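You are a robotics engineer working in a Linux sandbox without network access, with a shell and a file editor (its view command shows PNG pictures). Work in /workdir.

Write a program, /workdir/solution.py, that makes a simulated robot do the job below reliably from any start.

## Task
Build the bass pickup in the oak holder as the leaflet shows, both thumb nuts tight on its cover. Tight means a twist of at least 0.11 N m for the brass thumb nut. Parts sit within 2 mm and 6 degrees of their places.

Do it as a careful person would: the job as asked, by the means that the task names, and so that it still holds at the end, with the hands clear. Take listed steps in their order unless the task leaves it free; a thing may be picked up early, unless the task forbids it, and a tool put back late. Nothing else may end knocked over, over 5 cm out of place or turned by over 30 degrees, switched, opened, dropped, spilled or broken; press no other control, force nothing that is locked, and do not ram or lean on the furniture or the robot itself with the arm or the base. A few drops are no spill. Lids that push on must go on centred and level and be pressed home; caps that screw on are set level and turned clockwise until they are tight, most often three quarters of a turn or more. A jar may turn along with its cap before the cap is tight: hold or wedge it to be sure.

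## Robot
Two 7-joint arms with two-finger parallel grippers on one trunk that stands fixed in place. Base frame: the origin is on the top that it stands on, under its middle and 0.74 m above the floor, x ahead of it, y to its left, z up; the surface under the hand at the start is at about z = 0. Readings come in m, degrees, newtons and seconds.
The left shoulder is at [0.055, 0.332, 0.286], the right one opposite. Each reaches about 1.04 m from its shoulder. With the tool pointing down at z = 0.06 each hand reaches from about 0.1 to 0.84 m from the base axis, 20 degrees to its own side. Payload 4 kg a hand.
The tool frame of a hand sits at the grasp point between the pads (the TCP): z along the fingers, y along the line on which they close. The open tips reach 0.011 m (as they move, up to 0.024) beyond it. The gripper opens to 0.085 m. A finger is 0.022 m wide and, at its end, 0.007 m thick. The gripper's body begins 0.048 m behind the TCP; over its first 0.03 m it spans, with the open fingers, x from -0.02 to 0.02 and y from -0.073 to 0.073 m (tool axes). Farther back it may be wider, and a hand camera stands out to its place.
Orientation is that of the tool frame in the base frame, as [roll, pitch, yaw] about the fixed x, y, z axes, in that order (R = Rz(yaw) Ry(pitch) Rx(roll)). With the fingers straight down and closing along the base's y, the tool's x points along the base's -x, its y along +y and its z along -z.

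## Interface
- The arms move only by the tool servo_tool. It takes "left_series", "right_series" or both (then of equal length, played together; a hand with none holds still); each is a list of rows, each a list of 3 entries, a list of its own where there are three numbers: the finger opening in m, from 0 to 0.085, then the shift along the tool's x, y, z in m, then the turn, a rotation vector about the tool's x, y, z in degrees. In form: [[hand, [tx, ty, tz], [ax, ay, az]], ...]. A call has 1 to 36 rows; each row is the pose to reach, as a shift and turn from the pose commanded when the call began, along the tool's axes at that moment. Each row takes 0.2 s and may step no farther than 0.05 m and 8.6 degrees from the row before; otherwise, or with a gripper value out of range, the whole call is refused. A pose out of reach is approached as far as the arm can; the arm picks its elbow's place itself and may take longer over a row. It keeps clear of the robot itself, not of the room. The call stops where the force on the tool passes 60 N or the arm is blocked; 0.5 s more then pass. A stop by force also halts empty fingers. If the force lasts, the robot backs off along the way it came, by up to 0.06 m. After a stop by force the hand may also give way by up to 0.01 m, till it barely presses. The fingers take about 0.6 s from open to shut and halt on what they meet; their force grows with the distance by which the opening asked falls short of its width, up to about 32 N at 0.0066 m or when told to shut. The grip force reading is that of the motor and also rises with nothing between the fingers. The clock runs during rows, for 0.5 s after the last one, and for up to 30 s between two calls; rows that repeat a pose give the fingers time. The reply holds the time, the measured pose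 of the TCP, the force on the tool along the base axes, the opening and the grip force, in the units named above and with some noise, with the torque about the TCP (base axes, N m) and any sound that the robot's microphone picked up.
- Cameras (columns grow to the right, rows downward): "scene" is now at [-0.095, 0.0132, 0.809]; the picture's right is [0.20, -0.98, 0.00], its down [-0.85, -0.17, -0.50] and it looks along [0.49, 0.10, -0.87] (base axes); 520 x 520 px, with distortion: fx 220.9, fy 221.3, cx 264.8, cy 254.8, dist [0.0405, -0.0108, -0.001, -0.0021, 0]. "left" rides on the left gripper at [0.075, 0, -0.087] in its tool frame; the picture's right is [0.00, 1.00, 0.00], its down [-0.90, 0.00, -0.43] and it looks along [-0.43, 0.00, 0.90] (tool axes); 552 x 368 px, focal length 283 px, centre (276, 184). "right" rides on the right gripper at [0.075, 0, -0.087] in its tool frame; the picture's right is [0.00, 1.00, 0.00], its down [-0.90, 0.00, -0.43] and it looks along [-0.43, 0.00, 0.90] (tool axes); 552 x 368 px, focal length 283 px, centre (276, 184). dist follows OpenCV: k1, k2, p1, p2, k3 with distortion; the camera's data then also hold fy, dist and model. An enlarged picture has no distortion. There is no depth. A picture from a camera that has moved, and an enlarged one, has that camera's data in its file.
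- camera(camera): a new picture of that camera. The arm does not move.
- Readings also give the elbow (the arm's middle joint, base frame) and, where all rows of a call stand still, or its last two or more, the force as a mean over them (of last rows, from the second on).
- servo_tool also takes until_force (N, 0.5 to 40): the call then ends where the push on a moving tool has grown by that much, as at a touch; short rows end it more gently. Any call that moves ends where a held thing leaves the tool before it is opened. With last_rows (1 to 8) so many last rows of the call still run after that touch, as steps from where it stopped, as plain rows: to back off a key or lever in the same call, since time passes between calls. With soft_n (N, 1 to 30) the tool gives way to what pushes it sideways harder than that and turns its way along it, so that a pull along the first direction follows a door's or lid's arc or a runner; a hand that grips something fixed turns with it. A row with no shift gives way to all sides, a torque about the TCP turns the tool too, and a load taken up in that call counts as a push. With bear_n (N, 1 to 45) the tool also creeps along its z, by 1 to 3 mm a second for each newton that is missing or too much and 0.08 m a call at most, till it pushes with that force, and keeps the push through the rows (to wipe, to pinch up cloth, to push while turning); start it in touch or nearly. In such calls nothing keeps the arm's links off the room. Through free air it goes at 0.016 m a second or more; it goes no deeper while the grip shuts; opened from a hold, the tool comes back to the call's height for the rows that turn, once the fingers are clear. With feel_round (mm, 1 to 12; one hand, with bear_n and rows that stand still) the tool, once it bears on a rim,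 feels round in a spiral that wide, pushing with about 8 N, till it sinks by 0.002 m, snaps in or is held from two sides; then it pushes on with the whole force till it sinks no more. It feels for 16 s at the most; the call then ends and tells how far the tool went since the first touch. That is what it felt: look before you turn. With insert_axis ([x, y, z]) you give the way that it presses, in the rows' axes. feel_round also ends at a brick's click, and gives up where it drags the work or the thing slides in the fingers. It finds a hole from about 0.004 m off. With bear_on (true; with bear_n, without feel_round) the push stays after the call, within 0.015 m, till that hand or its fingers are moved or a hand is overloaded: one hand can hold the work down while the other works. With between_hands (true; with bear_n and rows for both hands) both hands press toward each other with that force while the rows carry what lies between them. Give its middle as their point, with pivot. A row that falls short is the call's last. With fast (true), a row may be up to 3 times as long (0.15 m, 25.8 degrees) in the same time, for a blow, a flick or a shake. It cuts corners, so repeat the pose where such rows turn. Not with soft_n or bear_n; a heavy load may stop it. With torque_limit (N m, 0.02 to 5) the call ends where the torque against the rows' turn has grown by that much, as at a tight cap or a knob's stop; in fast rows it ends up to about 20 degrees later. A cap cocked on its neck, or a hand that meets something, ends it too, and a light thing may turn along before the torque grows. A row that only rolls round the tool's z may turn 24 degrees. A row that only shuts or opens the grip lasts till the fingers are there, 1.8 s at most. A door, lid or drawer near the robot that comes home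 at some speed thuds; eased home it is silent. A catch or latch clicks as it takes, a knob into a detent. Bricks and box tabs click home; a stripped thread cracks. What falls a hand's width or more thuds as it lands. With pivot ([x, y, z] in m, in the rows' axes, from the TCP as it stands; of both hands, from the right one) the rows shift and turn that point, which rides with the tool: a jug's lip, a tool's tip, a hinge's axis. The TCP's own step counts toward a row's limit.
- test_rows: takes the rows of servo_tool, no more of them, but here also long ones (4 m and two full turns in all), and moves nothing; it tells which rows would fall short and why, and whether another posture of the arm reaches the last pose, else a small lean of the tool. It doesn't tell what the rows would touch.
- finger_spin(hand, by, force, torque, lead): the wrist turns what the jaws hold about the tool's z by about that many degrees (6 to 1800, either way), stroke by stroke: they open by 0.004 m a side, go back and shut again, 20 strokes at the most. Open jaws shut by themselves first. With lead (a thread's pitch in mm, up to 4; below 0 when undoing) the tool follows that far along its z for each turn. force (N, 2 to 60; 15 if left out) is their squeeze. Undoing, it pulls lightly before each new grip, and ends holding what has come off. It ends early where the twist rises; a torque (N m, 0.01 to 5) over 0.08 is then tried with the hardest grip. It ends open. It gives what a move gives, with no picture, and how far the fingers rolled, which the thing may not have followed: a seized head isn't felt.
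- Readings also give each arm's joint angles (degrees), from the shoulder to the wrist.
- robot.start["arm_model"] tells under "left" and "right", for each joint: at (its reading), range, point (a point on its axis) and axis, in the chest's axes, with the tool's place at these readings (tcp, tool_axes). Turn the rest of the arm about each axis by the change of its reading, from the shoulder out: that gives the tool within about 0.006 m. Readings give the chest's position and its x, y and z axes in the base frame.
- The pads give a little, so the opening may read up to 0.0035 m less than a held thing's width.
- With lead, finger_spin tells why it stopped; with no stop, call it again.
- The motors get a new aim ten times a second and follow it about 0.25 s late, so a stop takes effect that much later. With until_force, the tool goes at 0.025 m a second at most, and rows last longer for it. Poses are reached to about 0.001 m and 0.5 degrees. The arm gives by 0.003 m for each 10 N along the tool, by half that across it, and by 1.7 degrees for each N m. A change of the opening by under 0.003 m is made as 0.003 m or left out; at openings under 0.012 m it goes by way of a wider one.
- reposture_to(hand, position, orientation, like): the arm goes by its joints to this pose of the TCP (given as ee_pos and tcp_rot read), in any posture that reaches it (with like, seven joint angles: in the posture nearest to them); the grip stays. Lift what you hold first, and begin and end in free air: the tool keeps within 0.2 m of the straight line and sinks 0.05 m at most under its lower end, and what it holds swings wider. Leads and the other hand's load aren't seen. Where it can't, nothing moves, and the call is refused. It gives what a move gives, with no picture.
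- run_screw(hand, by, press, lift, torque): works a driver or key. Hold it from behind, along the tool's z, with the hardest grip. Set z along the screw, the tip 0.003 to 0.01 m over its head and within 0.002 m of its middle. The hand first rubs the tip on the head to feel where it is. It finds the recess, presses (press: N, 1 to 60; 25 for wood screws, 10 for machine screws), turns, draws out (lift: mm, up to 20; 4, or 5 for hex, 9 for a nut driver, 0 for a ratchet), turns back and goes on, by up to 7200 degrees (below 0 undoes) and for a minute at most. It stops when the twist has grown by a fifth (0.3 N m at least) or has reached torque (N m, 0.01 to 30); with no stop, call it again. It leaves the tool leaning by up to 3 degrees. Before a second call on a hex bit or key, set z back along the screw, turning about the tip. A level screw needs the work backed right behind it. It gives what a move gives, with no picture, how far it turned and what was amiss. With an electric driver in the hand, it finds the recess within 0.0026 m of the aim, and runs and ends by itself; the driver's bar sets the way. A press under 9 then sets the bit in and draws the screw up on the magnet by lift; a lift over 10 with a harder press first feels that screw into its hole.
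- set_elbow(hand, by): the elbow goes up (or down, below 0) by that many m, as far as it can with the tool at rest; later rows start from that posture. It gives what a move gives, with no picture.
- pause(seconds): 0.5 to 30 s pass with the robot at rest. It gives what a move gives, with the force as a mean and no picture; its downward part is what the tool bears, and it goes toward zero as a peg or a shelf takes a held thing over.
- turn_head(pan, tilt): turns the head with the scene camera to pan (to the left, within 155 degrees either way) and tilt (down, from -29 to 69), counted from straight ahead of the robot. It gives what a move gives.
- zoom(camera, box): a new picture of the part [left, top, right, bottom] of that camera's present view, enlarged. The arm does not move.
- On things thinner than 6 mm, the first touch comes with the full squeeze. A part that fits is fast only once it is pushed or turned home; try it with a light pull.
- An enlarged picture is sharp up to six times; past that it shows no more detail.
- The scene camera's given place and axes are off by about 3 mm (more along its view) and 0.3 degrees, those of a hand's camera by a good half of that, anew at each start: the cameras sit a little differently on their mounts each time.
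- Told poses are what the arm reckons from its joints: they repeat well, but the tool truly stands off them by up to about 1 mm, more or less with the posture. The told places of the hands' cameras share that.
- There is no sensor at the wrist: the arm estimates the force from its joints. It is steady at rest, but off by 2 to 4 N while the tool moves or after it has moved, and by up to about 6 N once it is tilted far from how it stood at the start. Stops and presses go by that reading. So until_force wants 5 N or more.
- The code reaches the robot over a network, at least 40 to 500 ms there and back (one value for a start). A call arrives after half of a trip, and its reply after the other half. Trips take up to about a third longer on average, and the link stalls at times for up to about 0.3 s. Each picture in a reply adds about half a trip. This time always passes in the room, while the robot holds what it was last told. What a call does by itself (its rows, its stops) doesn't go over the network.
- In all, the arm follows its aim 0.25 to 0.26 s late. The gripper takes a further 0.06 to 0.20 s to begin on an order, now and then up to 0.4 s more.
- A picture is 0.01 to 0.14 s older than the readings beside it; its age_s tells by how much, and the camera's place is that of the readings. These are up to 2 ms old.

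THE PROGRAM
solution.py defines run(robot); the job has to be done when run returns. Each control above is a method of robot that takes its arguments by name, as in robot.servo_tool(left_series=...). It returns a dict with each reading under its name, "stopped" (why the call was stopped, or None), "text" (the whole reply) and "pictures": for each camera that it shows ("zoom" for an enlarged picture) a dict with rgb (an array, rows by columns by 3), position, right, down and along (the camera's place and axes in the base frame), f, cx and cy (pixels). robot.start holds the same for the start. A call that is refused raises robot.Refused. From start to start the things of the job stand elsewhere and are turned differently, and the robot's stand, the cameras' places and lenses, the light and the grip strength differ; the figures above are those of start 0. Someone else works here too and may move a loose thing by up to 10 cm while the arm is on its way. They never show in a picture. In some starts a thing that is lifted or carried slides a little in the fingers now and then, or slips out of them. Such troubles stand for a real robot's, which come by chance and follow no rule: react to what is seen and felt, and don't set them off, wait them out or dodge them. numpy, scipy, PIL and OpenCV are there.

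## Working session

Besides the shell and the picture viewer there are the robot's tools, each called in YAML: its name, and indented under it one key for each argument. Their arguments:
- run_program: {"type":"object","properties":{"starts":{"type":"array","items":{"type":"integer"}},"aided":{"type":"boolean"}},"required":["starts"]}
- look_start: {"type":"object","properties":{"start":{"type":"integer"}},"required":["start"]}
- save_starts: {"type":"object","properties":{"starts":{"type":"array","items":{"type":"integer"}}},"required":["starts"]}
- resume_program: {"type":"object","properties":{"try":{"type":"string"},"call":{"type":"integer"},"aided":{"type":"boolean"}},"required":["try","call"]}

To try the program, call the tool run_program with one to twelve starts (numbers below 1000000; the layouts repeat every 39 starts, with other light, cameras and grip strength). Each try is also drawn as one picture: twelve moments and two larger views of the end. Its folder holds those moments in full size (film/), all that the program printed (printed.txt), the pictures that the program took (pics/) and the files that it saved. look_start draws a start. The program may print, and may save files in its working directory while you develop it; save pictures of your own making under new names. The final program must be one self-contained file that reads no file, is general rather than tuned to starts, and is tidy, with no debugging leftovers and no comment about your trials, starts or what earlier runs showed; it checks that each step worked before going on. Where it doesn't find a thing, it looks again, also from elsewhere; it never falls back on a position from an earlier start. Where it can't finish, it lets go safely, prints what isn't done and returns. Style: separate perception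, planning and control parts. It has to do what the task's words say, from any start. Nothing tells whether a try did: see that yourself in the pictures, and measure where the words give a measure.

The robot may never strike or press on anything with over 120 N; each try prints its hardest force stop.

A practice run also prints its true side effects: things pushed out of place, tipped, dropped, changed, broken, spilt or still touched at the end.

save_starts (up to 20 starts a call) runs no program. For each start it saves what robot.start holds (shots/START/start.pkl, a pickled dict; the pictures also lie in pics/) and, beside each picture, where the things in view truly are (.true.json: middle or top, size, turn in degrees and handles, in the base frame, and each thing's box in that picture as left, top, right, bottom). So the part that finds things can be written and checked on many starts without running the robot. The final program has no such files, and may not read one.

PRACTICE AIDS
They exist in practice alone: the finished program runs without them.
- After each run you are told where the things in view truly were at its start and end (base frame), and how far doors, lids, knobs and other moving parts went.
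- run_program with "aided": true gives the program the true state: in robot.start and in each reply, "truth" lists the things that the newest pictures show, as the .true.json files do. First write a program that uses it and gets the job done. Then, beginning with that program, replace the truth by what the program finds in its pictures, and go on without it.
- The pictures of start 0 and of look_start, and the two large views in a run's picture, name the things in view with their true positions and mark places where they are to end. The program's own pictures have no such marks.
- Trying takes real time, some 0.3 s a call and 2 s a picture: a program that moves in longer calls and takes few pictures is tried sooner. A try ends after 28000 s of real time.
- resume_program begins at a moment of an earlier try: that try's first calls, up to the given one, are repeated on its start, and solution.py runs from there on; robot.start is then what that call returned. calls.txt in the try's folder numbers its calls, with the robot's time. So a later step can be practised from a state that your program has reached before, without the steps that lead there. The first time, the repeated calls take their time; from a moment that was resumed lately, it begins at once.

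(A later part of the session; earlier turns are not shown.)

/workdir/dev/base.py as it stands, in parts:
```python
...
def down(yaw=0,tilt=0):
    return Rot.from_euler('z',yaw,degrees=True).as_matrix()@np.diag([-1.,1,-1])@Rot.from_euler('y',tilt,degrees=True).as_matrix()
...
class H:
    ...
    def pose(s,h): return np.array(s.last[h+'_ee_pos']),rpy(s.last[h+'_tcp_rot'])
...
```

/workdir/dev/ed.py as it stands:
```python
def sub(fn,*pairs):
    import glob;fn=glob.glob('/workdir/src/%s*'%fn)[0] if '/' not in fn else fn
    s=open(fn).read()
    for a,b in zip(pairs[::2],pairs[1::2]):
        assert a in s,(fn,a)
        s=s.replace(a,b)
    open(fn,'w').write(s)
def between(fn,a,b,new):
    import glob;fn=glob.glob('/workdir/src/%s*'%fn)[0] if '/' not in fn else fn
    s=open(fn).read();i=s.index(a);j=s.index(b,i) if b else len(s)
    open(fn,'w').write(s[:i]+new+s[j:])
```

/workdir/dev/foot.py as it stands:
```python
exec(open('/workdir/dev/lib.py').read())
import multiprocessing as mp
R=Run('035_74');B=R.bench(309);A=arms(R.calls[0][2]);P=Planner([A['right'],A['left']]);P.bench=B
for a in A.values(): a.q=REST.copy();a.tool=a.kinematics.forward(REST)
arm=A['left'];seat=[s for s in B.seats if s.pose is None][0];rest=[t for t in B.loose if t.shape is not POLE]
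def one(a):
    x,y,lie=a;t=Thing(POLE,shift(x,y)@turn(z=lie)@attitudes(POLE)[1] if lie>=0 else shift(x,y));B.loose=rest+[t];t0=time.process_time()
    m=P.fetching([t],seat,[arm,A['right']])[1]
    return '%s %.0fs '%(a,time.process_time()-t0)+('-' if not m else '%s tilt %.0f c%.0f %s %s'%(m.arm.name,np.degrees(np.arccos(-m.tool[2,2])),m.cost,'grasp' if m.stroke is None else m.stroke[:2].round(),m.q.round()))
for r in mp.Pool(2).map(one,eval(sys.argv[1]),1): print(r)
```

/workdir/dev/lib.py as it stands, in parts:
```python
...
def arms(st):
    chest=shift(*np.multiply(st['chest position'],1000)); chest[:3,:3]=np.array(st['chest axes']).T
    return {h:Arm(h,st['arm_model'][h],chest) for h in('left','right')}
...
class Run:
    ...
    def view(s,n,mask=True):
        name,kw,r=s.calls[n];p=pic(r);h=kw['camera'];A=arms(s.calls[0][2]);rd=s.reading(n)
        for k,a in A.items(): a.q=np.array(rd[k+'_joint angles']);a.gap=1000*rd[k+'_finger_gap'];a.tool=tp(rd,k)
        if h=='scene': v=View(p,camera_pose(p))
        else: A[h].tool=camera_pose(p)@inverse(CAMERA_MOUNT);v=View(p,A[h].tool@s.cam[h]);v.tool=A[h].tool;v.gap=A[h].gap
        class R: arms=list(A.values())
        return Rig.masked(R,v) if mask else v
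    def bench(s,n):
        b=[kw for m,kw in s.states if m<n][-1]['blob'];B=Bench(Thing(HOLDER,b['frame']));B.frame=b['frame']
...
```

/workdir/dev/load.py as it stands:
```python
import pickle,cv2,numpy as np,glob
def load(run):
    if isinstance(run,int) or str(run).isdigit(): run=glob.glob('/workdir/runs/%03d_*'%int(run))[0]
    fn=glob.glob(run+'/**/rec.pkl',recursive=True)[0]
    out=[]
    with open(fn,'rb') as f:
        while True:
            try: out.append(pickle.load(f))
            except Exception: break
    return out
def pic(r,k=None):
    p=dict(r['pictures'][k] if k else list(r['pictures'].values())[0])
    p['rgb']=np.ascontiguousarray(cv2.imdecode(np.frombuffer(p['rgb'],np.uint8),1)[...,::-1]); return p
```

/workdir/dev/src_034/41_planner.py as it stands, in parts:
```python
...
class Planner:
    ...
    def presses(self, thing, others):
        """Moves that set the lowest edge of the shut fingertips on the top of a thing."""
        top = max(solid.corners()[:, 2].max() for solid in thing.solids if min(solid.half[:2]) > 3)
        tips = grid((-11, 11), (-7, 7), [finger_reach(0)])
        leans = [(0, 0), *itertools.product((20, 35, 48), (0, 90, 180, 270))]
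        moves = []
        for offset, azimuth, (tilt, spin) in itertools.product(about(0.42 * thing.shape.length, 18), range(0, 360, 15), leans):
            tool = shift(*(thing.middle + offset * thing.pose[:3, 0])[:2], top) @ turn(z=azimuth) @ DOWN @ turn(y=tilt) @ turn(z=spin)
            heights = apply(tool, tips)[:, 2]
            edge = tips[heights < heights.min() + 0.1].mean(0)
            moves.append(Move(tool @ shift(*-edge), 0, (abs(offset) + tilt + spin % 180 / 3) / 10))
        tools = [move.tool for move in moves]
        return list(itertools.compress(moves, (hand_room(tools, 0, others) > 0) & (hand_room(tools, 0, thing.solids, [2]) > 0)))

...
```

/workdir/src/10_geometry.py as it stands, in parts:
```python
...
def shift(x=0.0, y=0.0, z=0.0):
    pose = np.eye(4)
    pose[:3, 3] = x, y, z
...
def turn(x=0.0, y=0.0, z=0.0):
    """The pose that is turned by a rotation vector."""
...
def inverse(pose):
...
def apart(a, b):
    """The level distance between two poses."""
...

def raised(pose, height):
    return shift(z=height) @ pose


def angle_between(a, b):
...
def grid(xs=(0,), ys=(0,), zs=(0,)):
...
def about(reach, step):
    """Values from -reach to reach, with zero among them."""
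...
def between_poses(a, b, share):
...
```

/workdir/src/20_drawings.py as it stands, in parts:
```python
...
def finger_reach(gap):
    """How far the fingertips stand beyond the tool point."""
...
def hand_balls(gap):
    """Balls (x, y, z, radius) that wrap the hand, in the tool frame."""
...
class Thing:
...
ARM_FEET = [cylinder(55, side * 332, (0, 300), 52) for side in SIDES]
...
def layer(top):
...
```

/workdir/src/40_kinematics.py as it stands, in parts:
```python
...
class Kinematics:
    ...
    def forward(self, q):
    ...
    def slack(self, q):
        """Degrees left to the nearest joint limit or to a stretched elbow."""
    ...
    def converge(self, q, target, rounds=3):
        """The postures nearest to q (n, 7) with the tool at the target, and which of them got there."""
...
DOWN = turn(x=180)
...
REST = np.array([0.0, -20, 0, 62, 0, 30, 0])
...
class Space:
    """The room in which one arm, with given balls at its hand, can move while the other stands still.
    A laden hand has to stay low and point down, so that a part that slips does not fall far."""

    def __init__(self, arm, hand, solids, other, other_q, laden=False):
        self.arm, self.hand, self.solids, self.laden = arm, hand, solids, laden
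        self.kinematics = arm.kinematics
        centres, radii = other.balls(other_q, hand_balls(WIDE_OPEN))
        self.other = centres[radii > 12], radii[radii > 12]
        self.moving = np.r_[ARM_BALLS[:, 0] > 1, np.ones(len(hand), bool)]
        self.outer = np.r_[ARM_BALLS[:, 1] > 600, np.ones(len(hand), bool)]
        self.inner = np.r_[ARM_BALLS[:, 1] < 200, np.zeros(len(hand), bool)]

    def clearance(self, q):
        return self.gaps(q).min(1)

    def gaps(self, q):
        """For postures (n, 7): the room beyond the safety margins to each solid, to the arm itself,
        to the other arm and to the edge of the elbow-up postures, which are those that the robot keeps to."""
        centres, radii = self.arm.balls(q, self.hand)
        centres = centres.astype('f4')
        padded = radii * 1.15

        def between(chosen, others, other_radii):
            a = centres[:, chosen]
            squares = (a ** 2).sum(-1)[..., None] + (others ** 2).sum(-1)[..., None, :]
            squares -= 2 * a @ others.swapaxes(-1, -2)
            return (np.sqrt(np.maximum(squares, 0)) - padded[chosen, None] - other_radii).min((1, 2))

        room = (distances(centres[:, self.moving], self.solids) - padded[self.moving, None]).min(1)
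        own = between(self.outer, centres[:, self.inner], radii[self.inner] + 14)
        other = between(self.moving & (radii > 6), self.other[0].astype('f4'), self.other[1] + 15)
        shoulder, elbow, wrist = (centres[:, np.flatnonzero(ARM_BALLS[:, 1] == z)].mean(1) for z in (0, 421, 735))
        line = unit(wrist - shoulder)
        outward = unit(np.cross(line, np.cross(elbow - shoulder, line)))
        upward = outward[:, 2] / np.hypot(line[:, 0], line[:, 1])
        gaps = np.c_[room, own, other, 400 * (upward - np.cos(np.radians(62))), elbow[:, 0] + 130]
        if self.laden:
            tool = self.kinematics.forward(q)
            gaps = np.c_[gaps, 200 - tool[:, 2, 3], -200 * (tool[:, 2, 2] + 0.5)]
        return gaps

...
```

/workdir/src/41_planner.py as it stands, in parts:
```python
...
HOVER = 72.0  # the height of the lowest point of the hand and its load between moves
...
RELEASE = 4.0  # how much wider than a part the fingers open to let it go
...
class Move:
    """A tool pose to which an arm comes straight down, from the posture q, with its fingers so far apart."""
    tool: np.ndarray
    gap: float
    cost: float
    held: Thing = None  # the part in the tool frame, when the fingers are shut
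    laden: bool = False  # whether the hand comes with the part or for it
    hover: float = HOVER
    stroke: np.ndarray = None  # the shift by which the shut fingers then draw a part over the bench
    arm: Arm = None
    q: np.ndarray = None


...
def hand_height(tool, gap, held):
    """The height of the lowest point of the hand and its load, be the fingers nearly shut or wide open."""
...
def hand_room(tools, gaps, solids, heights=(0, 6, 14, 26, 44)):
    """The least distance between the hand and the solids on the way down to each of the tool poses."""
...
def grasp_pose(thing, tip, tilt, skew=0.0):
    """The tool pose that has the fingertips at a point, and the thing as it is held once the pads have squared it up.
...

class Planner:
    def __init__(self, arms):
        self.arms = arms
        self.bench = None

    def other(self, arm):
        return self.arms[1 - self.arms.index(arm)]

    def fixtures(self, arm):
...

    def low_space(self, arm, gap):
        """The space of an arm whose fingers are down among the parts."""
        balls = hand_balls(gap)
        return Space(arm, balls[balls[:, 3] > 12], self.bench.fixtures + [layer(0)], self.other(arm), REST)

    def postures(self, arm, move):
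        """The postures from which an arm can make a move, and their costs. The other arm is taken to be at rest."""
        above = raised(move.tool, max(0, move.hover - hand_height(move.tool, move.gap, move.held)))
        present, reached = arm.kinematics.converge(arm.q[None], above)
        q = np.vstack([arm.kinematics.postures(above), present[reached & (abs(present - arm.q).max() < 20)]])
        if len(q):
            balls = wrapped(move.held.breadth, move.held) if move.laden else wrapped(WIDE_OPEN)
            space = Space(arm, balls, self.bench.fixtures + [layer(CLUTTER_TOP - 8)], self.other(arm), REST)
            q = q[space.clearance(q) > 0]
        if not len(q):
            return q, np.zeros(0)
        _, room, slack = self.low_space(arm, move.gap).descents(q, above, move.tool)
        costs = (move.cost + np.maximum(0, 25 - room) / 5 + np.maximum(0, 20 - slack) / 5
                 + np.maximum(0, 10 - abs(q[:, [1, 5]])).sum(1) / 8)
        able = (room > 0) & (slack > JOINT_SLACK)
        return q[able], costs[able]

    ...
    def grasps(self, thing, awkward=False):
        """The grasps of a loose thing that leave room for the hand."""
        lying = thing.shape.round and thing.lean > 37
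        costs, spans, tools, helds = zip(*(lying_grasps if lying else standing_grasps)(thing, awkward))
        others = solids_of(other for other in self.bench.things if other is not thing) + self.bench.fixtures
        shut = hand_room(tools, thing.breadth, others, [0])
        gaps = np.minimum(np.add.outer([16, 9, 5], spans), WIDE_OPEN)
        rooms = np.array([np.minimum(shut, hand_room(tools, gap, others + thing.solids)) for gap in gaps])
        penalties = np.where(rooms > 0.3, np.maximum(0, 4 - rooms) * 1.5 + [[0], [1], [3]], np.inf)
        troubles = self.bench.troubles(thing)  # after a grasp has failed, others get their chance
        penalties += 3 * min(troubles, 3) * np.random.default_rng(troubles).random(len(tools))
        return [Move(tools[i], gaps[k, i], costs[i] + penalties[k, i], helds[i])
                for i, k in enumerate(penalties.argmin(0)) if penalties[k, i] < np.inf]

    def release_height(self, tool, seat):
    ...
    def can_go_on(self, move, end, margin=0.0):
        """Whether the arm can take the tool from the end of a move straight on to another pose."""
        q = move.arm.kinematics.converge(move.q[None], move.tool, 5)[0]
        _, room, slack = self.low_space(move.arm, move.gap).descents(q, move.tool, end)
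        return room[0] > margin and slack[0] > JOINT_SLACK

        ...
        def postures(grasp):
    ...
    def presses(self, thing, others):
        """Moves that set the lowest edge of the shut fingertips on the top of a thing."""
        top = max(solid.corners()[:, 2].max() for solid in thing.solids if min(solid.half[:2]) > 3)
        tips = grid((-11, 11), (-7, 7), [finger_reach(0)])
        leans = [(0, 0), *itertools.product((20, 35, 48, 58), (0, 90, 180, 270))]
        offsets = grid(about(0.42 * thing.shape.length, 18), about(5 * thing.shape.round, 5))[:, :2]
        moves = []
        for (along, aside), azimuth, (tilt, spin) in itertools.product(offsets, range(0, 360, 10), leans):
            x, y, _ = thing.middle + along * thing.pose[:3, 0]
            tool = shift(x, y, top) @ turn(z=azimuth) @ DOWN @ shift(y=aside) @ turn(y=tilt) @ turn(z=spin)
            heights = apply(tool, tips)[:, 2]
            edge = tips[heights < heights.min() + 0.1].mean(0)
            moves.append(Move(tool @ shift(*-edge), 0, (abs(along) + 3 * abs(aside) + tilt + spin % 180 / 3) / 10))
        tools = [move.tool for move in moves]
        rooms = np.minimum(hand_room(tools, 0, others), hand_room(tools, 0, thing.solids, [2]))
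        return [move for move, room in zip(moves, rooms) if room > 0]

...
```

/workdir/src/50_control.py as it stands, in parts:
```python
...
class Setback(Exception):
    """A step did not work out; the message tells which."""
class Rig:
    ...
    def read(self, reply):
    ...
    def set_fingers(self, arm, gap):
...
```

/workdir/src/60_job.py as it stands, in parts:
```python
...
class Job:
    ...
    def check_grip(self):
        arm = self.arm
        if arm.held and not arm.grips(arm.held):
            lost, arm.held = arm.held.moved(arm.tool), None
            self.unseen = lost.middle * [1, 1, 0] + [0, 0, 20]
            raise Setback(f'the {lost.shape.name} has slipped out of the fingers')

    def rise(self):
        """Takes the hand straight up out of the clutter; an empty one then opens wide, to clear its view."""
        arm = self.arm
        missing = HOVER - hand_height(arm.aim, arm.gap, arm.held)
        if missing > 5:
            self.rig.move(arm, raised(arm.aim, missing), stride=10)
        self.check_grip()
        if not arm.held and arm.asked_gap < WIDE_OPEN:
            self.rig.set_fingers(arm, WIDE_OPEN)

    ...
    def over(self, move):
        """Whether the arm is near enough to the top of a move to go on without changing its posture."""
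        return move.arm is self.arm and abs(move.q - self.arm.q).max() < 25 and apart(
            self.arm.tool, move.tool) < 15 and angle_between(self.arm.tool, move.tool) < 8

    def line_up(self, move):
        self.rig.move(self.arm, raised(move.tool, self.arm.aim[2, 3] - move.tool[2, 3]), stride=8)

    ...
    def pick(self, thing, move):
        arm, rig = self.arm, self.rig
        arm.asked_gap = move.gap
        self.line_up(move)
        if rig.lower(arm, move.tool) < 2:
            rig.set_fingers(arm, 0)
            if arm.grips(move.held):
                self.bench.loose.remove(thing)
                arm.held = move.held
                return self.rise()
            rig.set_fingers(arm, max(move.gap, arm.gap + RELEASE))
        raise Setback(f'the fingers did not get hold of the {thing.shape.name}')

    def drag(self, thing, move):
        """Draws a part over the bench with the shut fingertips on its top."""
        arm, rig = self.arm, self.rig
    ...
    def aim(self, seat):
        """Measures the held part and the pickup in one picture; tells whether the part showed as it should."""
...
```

```bash
cd /workdir && export OMP_NUM_THREADS=1 OPENBLAS_NUM_THREADS=1 && cat > /tmp/a.py <<'E'
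exec(open('/workdir/dev/lib.py').read())
R=Run('035_74');B=R.bench(309);A=arms(R.calls[0][2]);P=Planner([A['right'],A['left']]);P.bench=B
for a in A.values(): a.q=REST.copy();a.tool=a.kinematics.forward(REST)
arm=A['left']
for c in [(54,405),(100,390),(75,400)]:
 for spins in ([0],[-15,15],[-25,25]):
  out=[]
  for tilt in (42,48,52,56,60):
   for az in range(0,40,5):
    for spin in spins:
      tool=shift(*c,max(9,.6+11*np.sin(np.radians(tilt)))+abs(spin)/7)@turn(z=az)@DOWN@turn(y=-tilt)@turn(z=spin)@shift(z=-finger_reach(9.4))
      up=tool@shift(z=(hand_height(tool,14,None)-HOVER)/-tool[2,2]);q=arm.kinematics.postures(up)
      if not len(q): continue
      g1=Space(arm,hand_balls(85),B.fixtures+[layer(52)],A['right'],REST).gaps(q)
      q2=q
      for s in (.25,.5,.75,1): q2,ok=arm.kinematics.converge(q2,between_poses(up,tool,s),3)
      g=P.low_space(arm,14.4).gaps(q2);g[:,-4]+=7
      m=np.minimum(np.minimum(g.min(1),g1.min(1)),arm.kinematics.slack(q2)-3);k=m.argmax()
      out.append((round(m[k],1),tilt,az,spin,'own %.0f/%.0f wall %.0f/%.0f floor %.0f foot %.0f'%(g[k][-4],g1[k][-4],g[k][0],g1[k][0],g[k][13],hand_room([tool],14.4,ARM_FEET,[0])[0]),q2[k].round()))
  print(c,spins)
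  for o in sorted(out,key=lambda o:-o[0])[:3]: print('  ',*o)
E
python3 /tmp/a.py
```

```text
(54, 405) [0]
   -4.0 48 15 0 own -4/36 wall 19/-4 floor 0 foot 2 [-172.  -73. -118.  138.  -41.   53.   79.]
   -5.3 42 15 0 own -5/19 wall 25/8 floor 15 foot 0 [  9.  69.  63. 145. -48.  48.  85.]
   -7.0 48 10 0 own -7/30 wall 40/23 floor 0 foot -1 [ 15.  73.  60. 141. -44.  51.  79.]
(54, 405) [-15, 15]
   -2.4 42 15 -15 own -2/27 wall 24/8 floor 19 foot 1 [-174.  -69. -116.  143.  -45.   48.   71.]
   -4.1 48 15 -15 own -1/43 wall 19/-4 floor 4 foot 2 [-172.  -73. -118.  138.  -41.   53.   63.]
   -4.4 48 10 -15 own -4/37 wall 40/23 floor 4 foot 1 [ 15.  73.  60. 141. -43.  51.  64.]
(54, 405) [-25, 25]
   -1.2 52 10 -25 own -1/59 wall 32/16 floor -0 foot 1 [ 16.  75.  59. 138. -40.  55.  50.]
   -1.7 42 15 -25 own 0/33 wall 24/7 floor 22 foot 2 [-174.  -69. -116.  143.  -45.   48.   60.]
   -2.1 48 10 -25 own -2/45 wall 33/19 floor 9 foot 1 [ 15.  72.  61. 142. -43.  52.  54.]
(100, 390) [0]
   5.5 42 15 0 own 14/55 wall 41/21 floor 15 foot 7 [-165.  -70. -114.  136.  -44.   59.   76.]
   4.9 42 10 0 own 11/51 wall 59/45 floor 15 foot 6 [-161.  -70. -115.  137.  -44.   58.   77.]
   4.2 42 5 0 own 9/47 wall 71/59 floor 15 foot 6 [-157.  -70. -115.  138.  -44.   57.   78.]
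(100, 390) [-15, 15]
   5.5 42 15 -15 own 18/63 wall 40/21 floor 19 foot 8 [-165.  -70. -114.  136.  -43.   59.   61.]
   5.5 42 15 15 own 11/48 wall 41/21 floor 19 foot 6 [-165.  -70. -114.  137.  -43.   59.   91.]
   4.9 42 10 -15 own 15/59 wall 57/45 floor 19 foot 7 [-161.  -69. -114.  137.  -43.   58.   62.]
(100, 390) [-25, 25]
   9.4 48 10 -25 own 20/83 wall 48/35 floor 9 foot 9 [-161.  -73. -117.  132.  -39.   63.   47.]
   9.4 48 10 25 own 11/58 wall 53/36 floor 9 foot 8 [-161.  -73. -117.  132.  -39.   63.   97.]
   9.1 48 5 -25 own 17/79 wall 61/55 floor 9 foot 8 [-157.  -73. -117.  133.  -39.   61.   48.]
(75, 400) [0]
   1.7 42 15 0 own 2/35 wall 31/12 floor 15 foot 2 [-170.  -70. -115.  140.  -44.   53.   81.]
   0.3 48 10 0 own 1/47 wall 44/27 floor 0 foot 2 [ 18.  73.  61. 138. -43.  56.  75.]
   0.3 48 15 0 own 4/52 wall 23/0 floor 0 foot 3 [-169.  -73. -118.  135.  -40.   58.   75.]
(75, 400) [-15, 15]
   4.0 48 10 -15 own 4/55 wall 35/20 floor 4 foot 2 [  2.  58.  35. 138. -20.  41.  28.]
   2.3 42 15 -15 own 5/44 wall 31/12 floor 19 foot 2 [-170.  -69. -115.  140.  -44.   54.   66.]
   1.4 42 10 -15 own 2/39 wall 47/36 floor 19 foot 2 [-166.  -69. -115.  141.  -44.   52.   67.]
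(75, 400) [-25, 25]
   6.3 48 10 -25 own 7/62 wall 38/24 floor 9 foot 2 [-165.  -73. -117.  136.  -40.   57.   51.]
   3.2 48 5 -25 own 3/57 wall 51/45 floor 9 foot 2 [ -1.  54.  25. 139. -10.  37.   5.]
   2.2 42 15 -25 own 8/49 wall 29/12 floor 22 foot 3 [-170.  -69. -115.  140.  -43.   54.   56.]
```

```bash
cd /workdir && export OMP_NUM_THREADS=1 OPENBLAS_NUM_THREADS=1 && sed -i 's/turn(z=spin)/turn(z=spin+180)/; s/(42,48,52,56,60)/(42,48,52,56,60,64)/; s/,(75,400)//' /tmp/a.py && python3 /tmp/a.py
```

```text
(54, 405) [0]
   -3.2 64 10 0 own -3/100 wall 26/-2 floor 5 foot 2 [  16.   84.   54.  128.  -35.   64. -115.]
   -4.1 60 10 0 own -4/76 wall 29/5 floor 14 foot 1 [  16.   81.   55.  132.  -37.   61. -112.]
   -4.2 48 15 0 own -4/36 wall 19/-4 floor 21 foot 2 [-172.  -73. -118.  138.  -41.   53. -101.]
(54, 405) [-15, 15]
   -1.8 60 10 -15 own -2/78 wall 29/4 floor 12 foot 1 [  16.   81.   56.  132.  -36.   61. -127.]
   -2.6 56 10 -15 own -3/57 wall 32/11 floor 15 foot 1 [  16.   78.   57.  135.  -38.   58. -124.]
   -2.7 64 10 -15 own -1/95 wall 26/-3 floor 9 foot 1 [  16.   83.   54.  129.  -34.   64. -130.]
(54, 405) [-25, 25]
   -0.8 60 10 -25 own -1/78 wall 29/3 floor 11 foot 2 [  16.   80.   56.  132.  -36.   61. -137.]
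   -2.9 64 5 -25 own -3/89 wall 52/35 floor 8 foot 0 [  21.   83.   54.  130.  -35.   63. -139.]
   -4.2 60 10 25 own -4/79 wall 29/3 floor 11 foot 1 [ 16.  80.  56. 132. -36.  61. -87.]
(100, 390) [0]
   14.5 56 10 0 own 17/98 wall 36/18 floor 17 foot 8 [  -2.   60.   23.  127.  -10.   51. -155.]
   13.8 56 5 0 own 14/93 wall 60/50 floor 17 foot 7 [   2.   60.   23.  128.   -9.   50. -155.]
   13.8 60 5 0 own 16/101 wall 67/53 floor 14 foot 7 [  26.   80.   57.  126.  -36.   70. -117.]
(100, 390) [-15, 15]
   14.6 56 10 15 own 15/92 wall 35/16 floor 15 foot 8 [ -10.   58.   12.  127.   -1.   51. -152.]
   13.9 56 10 -15 own 20/89 wall 41/21 floor 15 foot 8 [  11.   67.   42.  128.  -26.   58. -149.]
   13.3 56 5 -15 own 18/90 wall 62/52 floor 15 foot 7 [   9.   63.   33.  129.  -18.   53. -159.]
(100, 390) [-25, 25]
   13.2 56 0 -25 own 17/98 wall 57/71 floor 13 foot 7 [-10.  57.   2. 129.  10.  50. 156.]
   13.2 56 5 -25 own 20/101 wall 31/47 floor 13 foot 8 [-14.  57.   2. 128.   9.  51. 156.]
   13.2 56 10 -25 own 23/81 wall 45/24 floor 13 foot 9 [  22.   77.   59.  128.  -37.   68. -140.]
```

```bash
cd /workdir && export OMP_NUM_THREADS=1 OPENBLAS_NUM_THREADS=1 && cat > /tmp/e.py <<'E'
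exec(open('/workdir/dev/ed.py').read())
sub('41',"""        leans = [(0, 0), *itertools.product((20, 35, 48, 58), (0, 90, 180, 270))]
        offsets = grid(about(0.42 * thing.shape.length, 18), about(5 * thing.shape.round, 5))[:, :2]
        moves = []
        for (along, aside), azimuth, (tilt, spin) in itertools.product(offsets, range(0, 360, 10), leans):
            x, y, _ = thing.middle + along * thing.pose[:3, 0]
            tool = shift(x, y, top) @ turn(z=azimuth) @ DOWN @ shift(y=aside) @ turn(y=tilt) @ turn(z=spin)
""","""        leans = [(0, 0), *itertools.product((20, 35, 48), (0, 90, 180, 270))]
        offsets, moves = about(0.42 * thing.shape.length, 18), []
        for offset, azimuth, (tilt, spin) in itertools.product(offsets, range(0, 360, 15), leans):
            x, y, _ = thing.middle + offset * thing.pose[:3, 0]
            tool = shift(x, y, top) @ turn(z=azimuth) @ DOWN @ turn(y=tilt) @ turn(z=spin)
""","(abs(along) + 3 * abs(aside) + tilt + spin % 180 / 3) / 10","(abs(offset) + tilt + spin % 180 / 3) / 10",
'''"""A tool pose to which an arm comes straight down, from the posture q, with its fingers so far apart."""''',
'''"""A tool pose to which an arm comes down, from the posture q, with its fingers so far apart."""''',
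"""    arm: Arm = None
    q: np.ndarray = None
""","""    slant: tuple = (0, 0)  # how far the way up from there runs level for each millimetre that it rises
    arm: Arm = None
    q: np.ndarray = None

    def above(self, height):
        return raised(self.tool, height, self.slant)
""","above = raised(move.tool, max(0, move.hover - hand_height(move.tool, move.gap, move.held)))",
"above = move.above(max(0, move.hover - hand_height(move.tool, move.gap, move.held)))",
'''    def low_space(self, arm, gap):
        """The space of an arm whose fingers are down among the parts."""
        balls = hand_balls(gap)
        return Space(arm, balls[balls[:, 3] > 12], self.bench.fixtures + [layer(0)], self.other(arm), REST)
''','''    def low_space(self, arm, move):
        """The space of an arm whose fingers are down among the parts."""
        balls, solids = hand_balls(move.gap), self.bench.fixtures + [layer(0)]
        return Space(arm, balls[balls[:, 3] > 12], solids, self.other(arm), REST, tight=any(move.slant))
''',"self.low_space(arm, move.gap)","self.low_space(arm, move)","self.low_space(move.arm, move.gap)","self.low_space(move.arm, move)",
'''        return [Move(tools[i], gaps[k, i], costs[i] + penalties[k, i], helds[i])
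                for i, k in enumerate(penalties.argmin(0)) if penalties[k, i] < np.inf]
''','''        moves = [Move(tools[i], gaps[k, i], costs[i] + penalties[k, i], helds[i])
                 for i, k in enumerate(penalties.argmin(0)) if penalties[k, i] < np.inf]
        return moves + list(low_grasps(thing, others) if awkward and thing.shape.round and not lying else ())
''','''class Planner:''','''def low_grasps(thing, others):
    """Grasps of a small upright thing by a hand that nearly lies down. It gets in beside its own arm's foot."""
    tip, gap = thing.middle + [0, 0, 10.5 - thing.shape.height / 2], thing.breadth + 5
    for azimuth, swerve in itertools.product(range(0, 360, 4), (0, -14, 14)):
        tool, held = grasp_pose(Thing(thing.shape, turn(z=azimuth)), tip, 57)
        held.pose = inverse(tool) @ thing.pose
        move = Move(tool, gap, 18 + abs(swerve) / 10, held, slant=tuple(turn(z=swerve)[:2, :2] @ -tool[:2, 2]))
        path = [move.above(height) for height in (0, 4, 8, 14, 26, 44)]
        if hand_room(path, gap, others + thing.solids + ARM_FEET, [0]).min() > 0.3:
            yield move


class Planner:''')
sub('41',"""        tool, held = grasp_pose(Thing(thing.shape, turn(z=azimuth)), tip, 57)
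        held.pose = inverse(tool) @ thing.pose
""","""        tool, held = grasp_pose(Thing(thing.shape, thing.pose @ turn(z=azimuth)), tip, 57)
""")
sub('10','''def raised(pose, height):
    return shift(z=height) @ pose
''','''def raised(pose, height, slant=(0, 0)):
    return shift(height * slant[0], height * slant[1], height) @ pose
''')
sub('40','''    A laden hand has to stay low and point down, so that a part that slips does not fall far."""

    def __init__(self, arm, hand, solids, other, other_q, laden=False):
        self.arm, self.hand, self.solids, self.laden = arm, hand, solids, laden
''','''    A laden hand has to stay low and point down, so that a part that slips does not fall far.
    In a tight place the hand may come nearer to its own arm, almost as near as the robot lets it."""

    def __init__(self, arm, hand, solids, other, other_q, laden=False, tight=False):
        self.arm, self.hand, self.solids, self.laden = arm, hand, solids, laden
        self.own_margin = 6 if tight else 14
''',"radii[self.inner] + 14)","radii[self.inner] + self.own_margin)")
sub('60','''    def rise(self):
        """Takes the hand straight up out of the clutter; an empty one then opens wide, to clear its view."""''','''    def rise(self, slant=(0, 0)):
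        """Takes the hand up out of the clutter; an empty one then opens wide, to clear its view."""''',
"raised(arm.aim, missing), stride=10","raised(arm.aim, missing, slant), stride=10",
'''        return move.arm is self.arm and abs(move.q - self.arm.q).max() < 25 and apart(
            self.arm.tool, move.tool) < 15 and angle_between(self.arm.tool, move.tool) < 8
''','''        arm = self.arm
        top = move.above(arm.tool[2, 3] - move.tool[2, 3])
        return (move.arm is arm and abs(move.q - arm.q).max() < 25
                and apart(arm.tool, top) < 15 and angle_between(arm.tool, top) < 8)
''',"raised(move.tool, self.arm.aim[2, 3] - move.tool[2, 3]), stride=8","move.above(self.arm.aim[2, 3] - move.tool[2, 3]), stride=8",
'''                arm.held = move.held
                return self.rise()
            rig.set_fingers(arm, max(move.gap, arm.gap + RELEASE))
        raise Setback(f'the fingers did not get hold of the {thing.shape.name}')
''','''                arm.held = move.held
            else:
                rig.set_fingers(arm, max(move.gap, arm.gap + RELEASE))
        self.rise(move.slant)
        if not arm.held:
            raise Setback(f'the fingers did not get hold of the {thing.shape.name}')
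''')
E
python3 /tmp/e.py; sed -i "s/'grasp' if m.stroke is None/'grasp %s'%np.round(m.slant,1) if m.stroke is None/" dev/foot.py; python3 dev/foot.py "[(54,405,-1),(53,405.5,-1),(54.5,404.5,-1),(54,404,-1),(70,405,-1),(90,405,-1),(54,420,-1),(54,450,-1),(30,420,-1),(100,390,-1),(85,395,-1),(20,265,-1)]"
```

```text
(54, 405, -1) 2s -
(53, 405.5, -1) 2s -
(54.5, 404.5, -1) 2s left tilt 57 c28 grasp [0.8 0. ] [  17.   70.   67.  125.  -26.   77. -117.]
(54, 404, -1) 2s -
(70, 405, -1) 2s left tilt 57 c25 grasp [0.8 0.2] [  19.   70.   67.  123.  -25.   78. -117.]
(90, 405, -1) 2s left tilt 57 c24 grasp [0.8 0.2] [  20.   70.   67.  119.  -25.   81. -119.]
(54, 420, -1) 2s left tilt 57 c25 grasp [0.8 0.1] [   4.   53.   39.  125.   -7.   65. -145.]
(54, 450, -1) 1s left tilt 57 c24 grasp [ 0.8 -0.1] [  11.   53.   39.  127.   -2.   60. -144.]
(30, 420, -1) 2s -
(100, 390, -1) 2s left tilt 57 c22 grasp [0.8 0.2] [  13.   58.   49.  118.  -17.   76. -139.]
(85, 395, -1) 2s left tilt 57 c24 grasp [0.8 0.2] [   6.   53.   38.  120.  -11.   71. -147.]
(20, 265, -1) 2s right tilt 30 c13 grasp [0 0] [ 76.  60. -61.  92.  87.  76.  62.]
```

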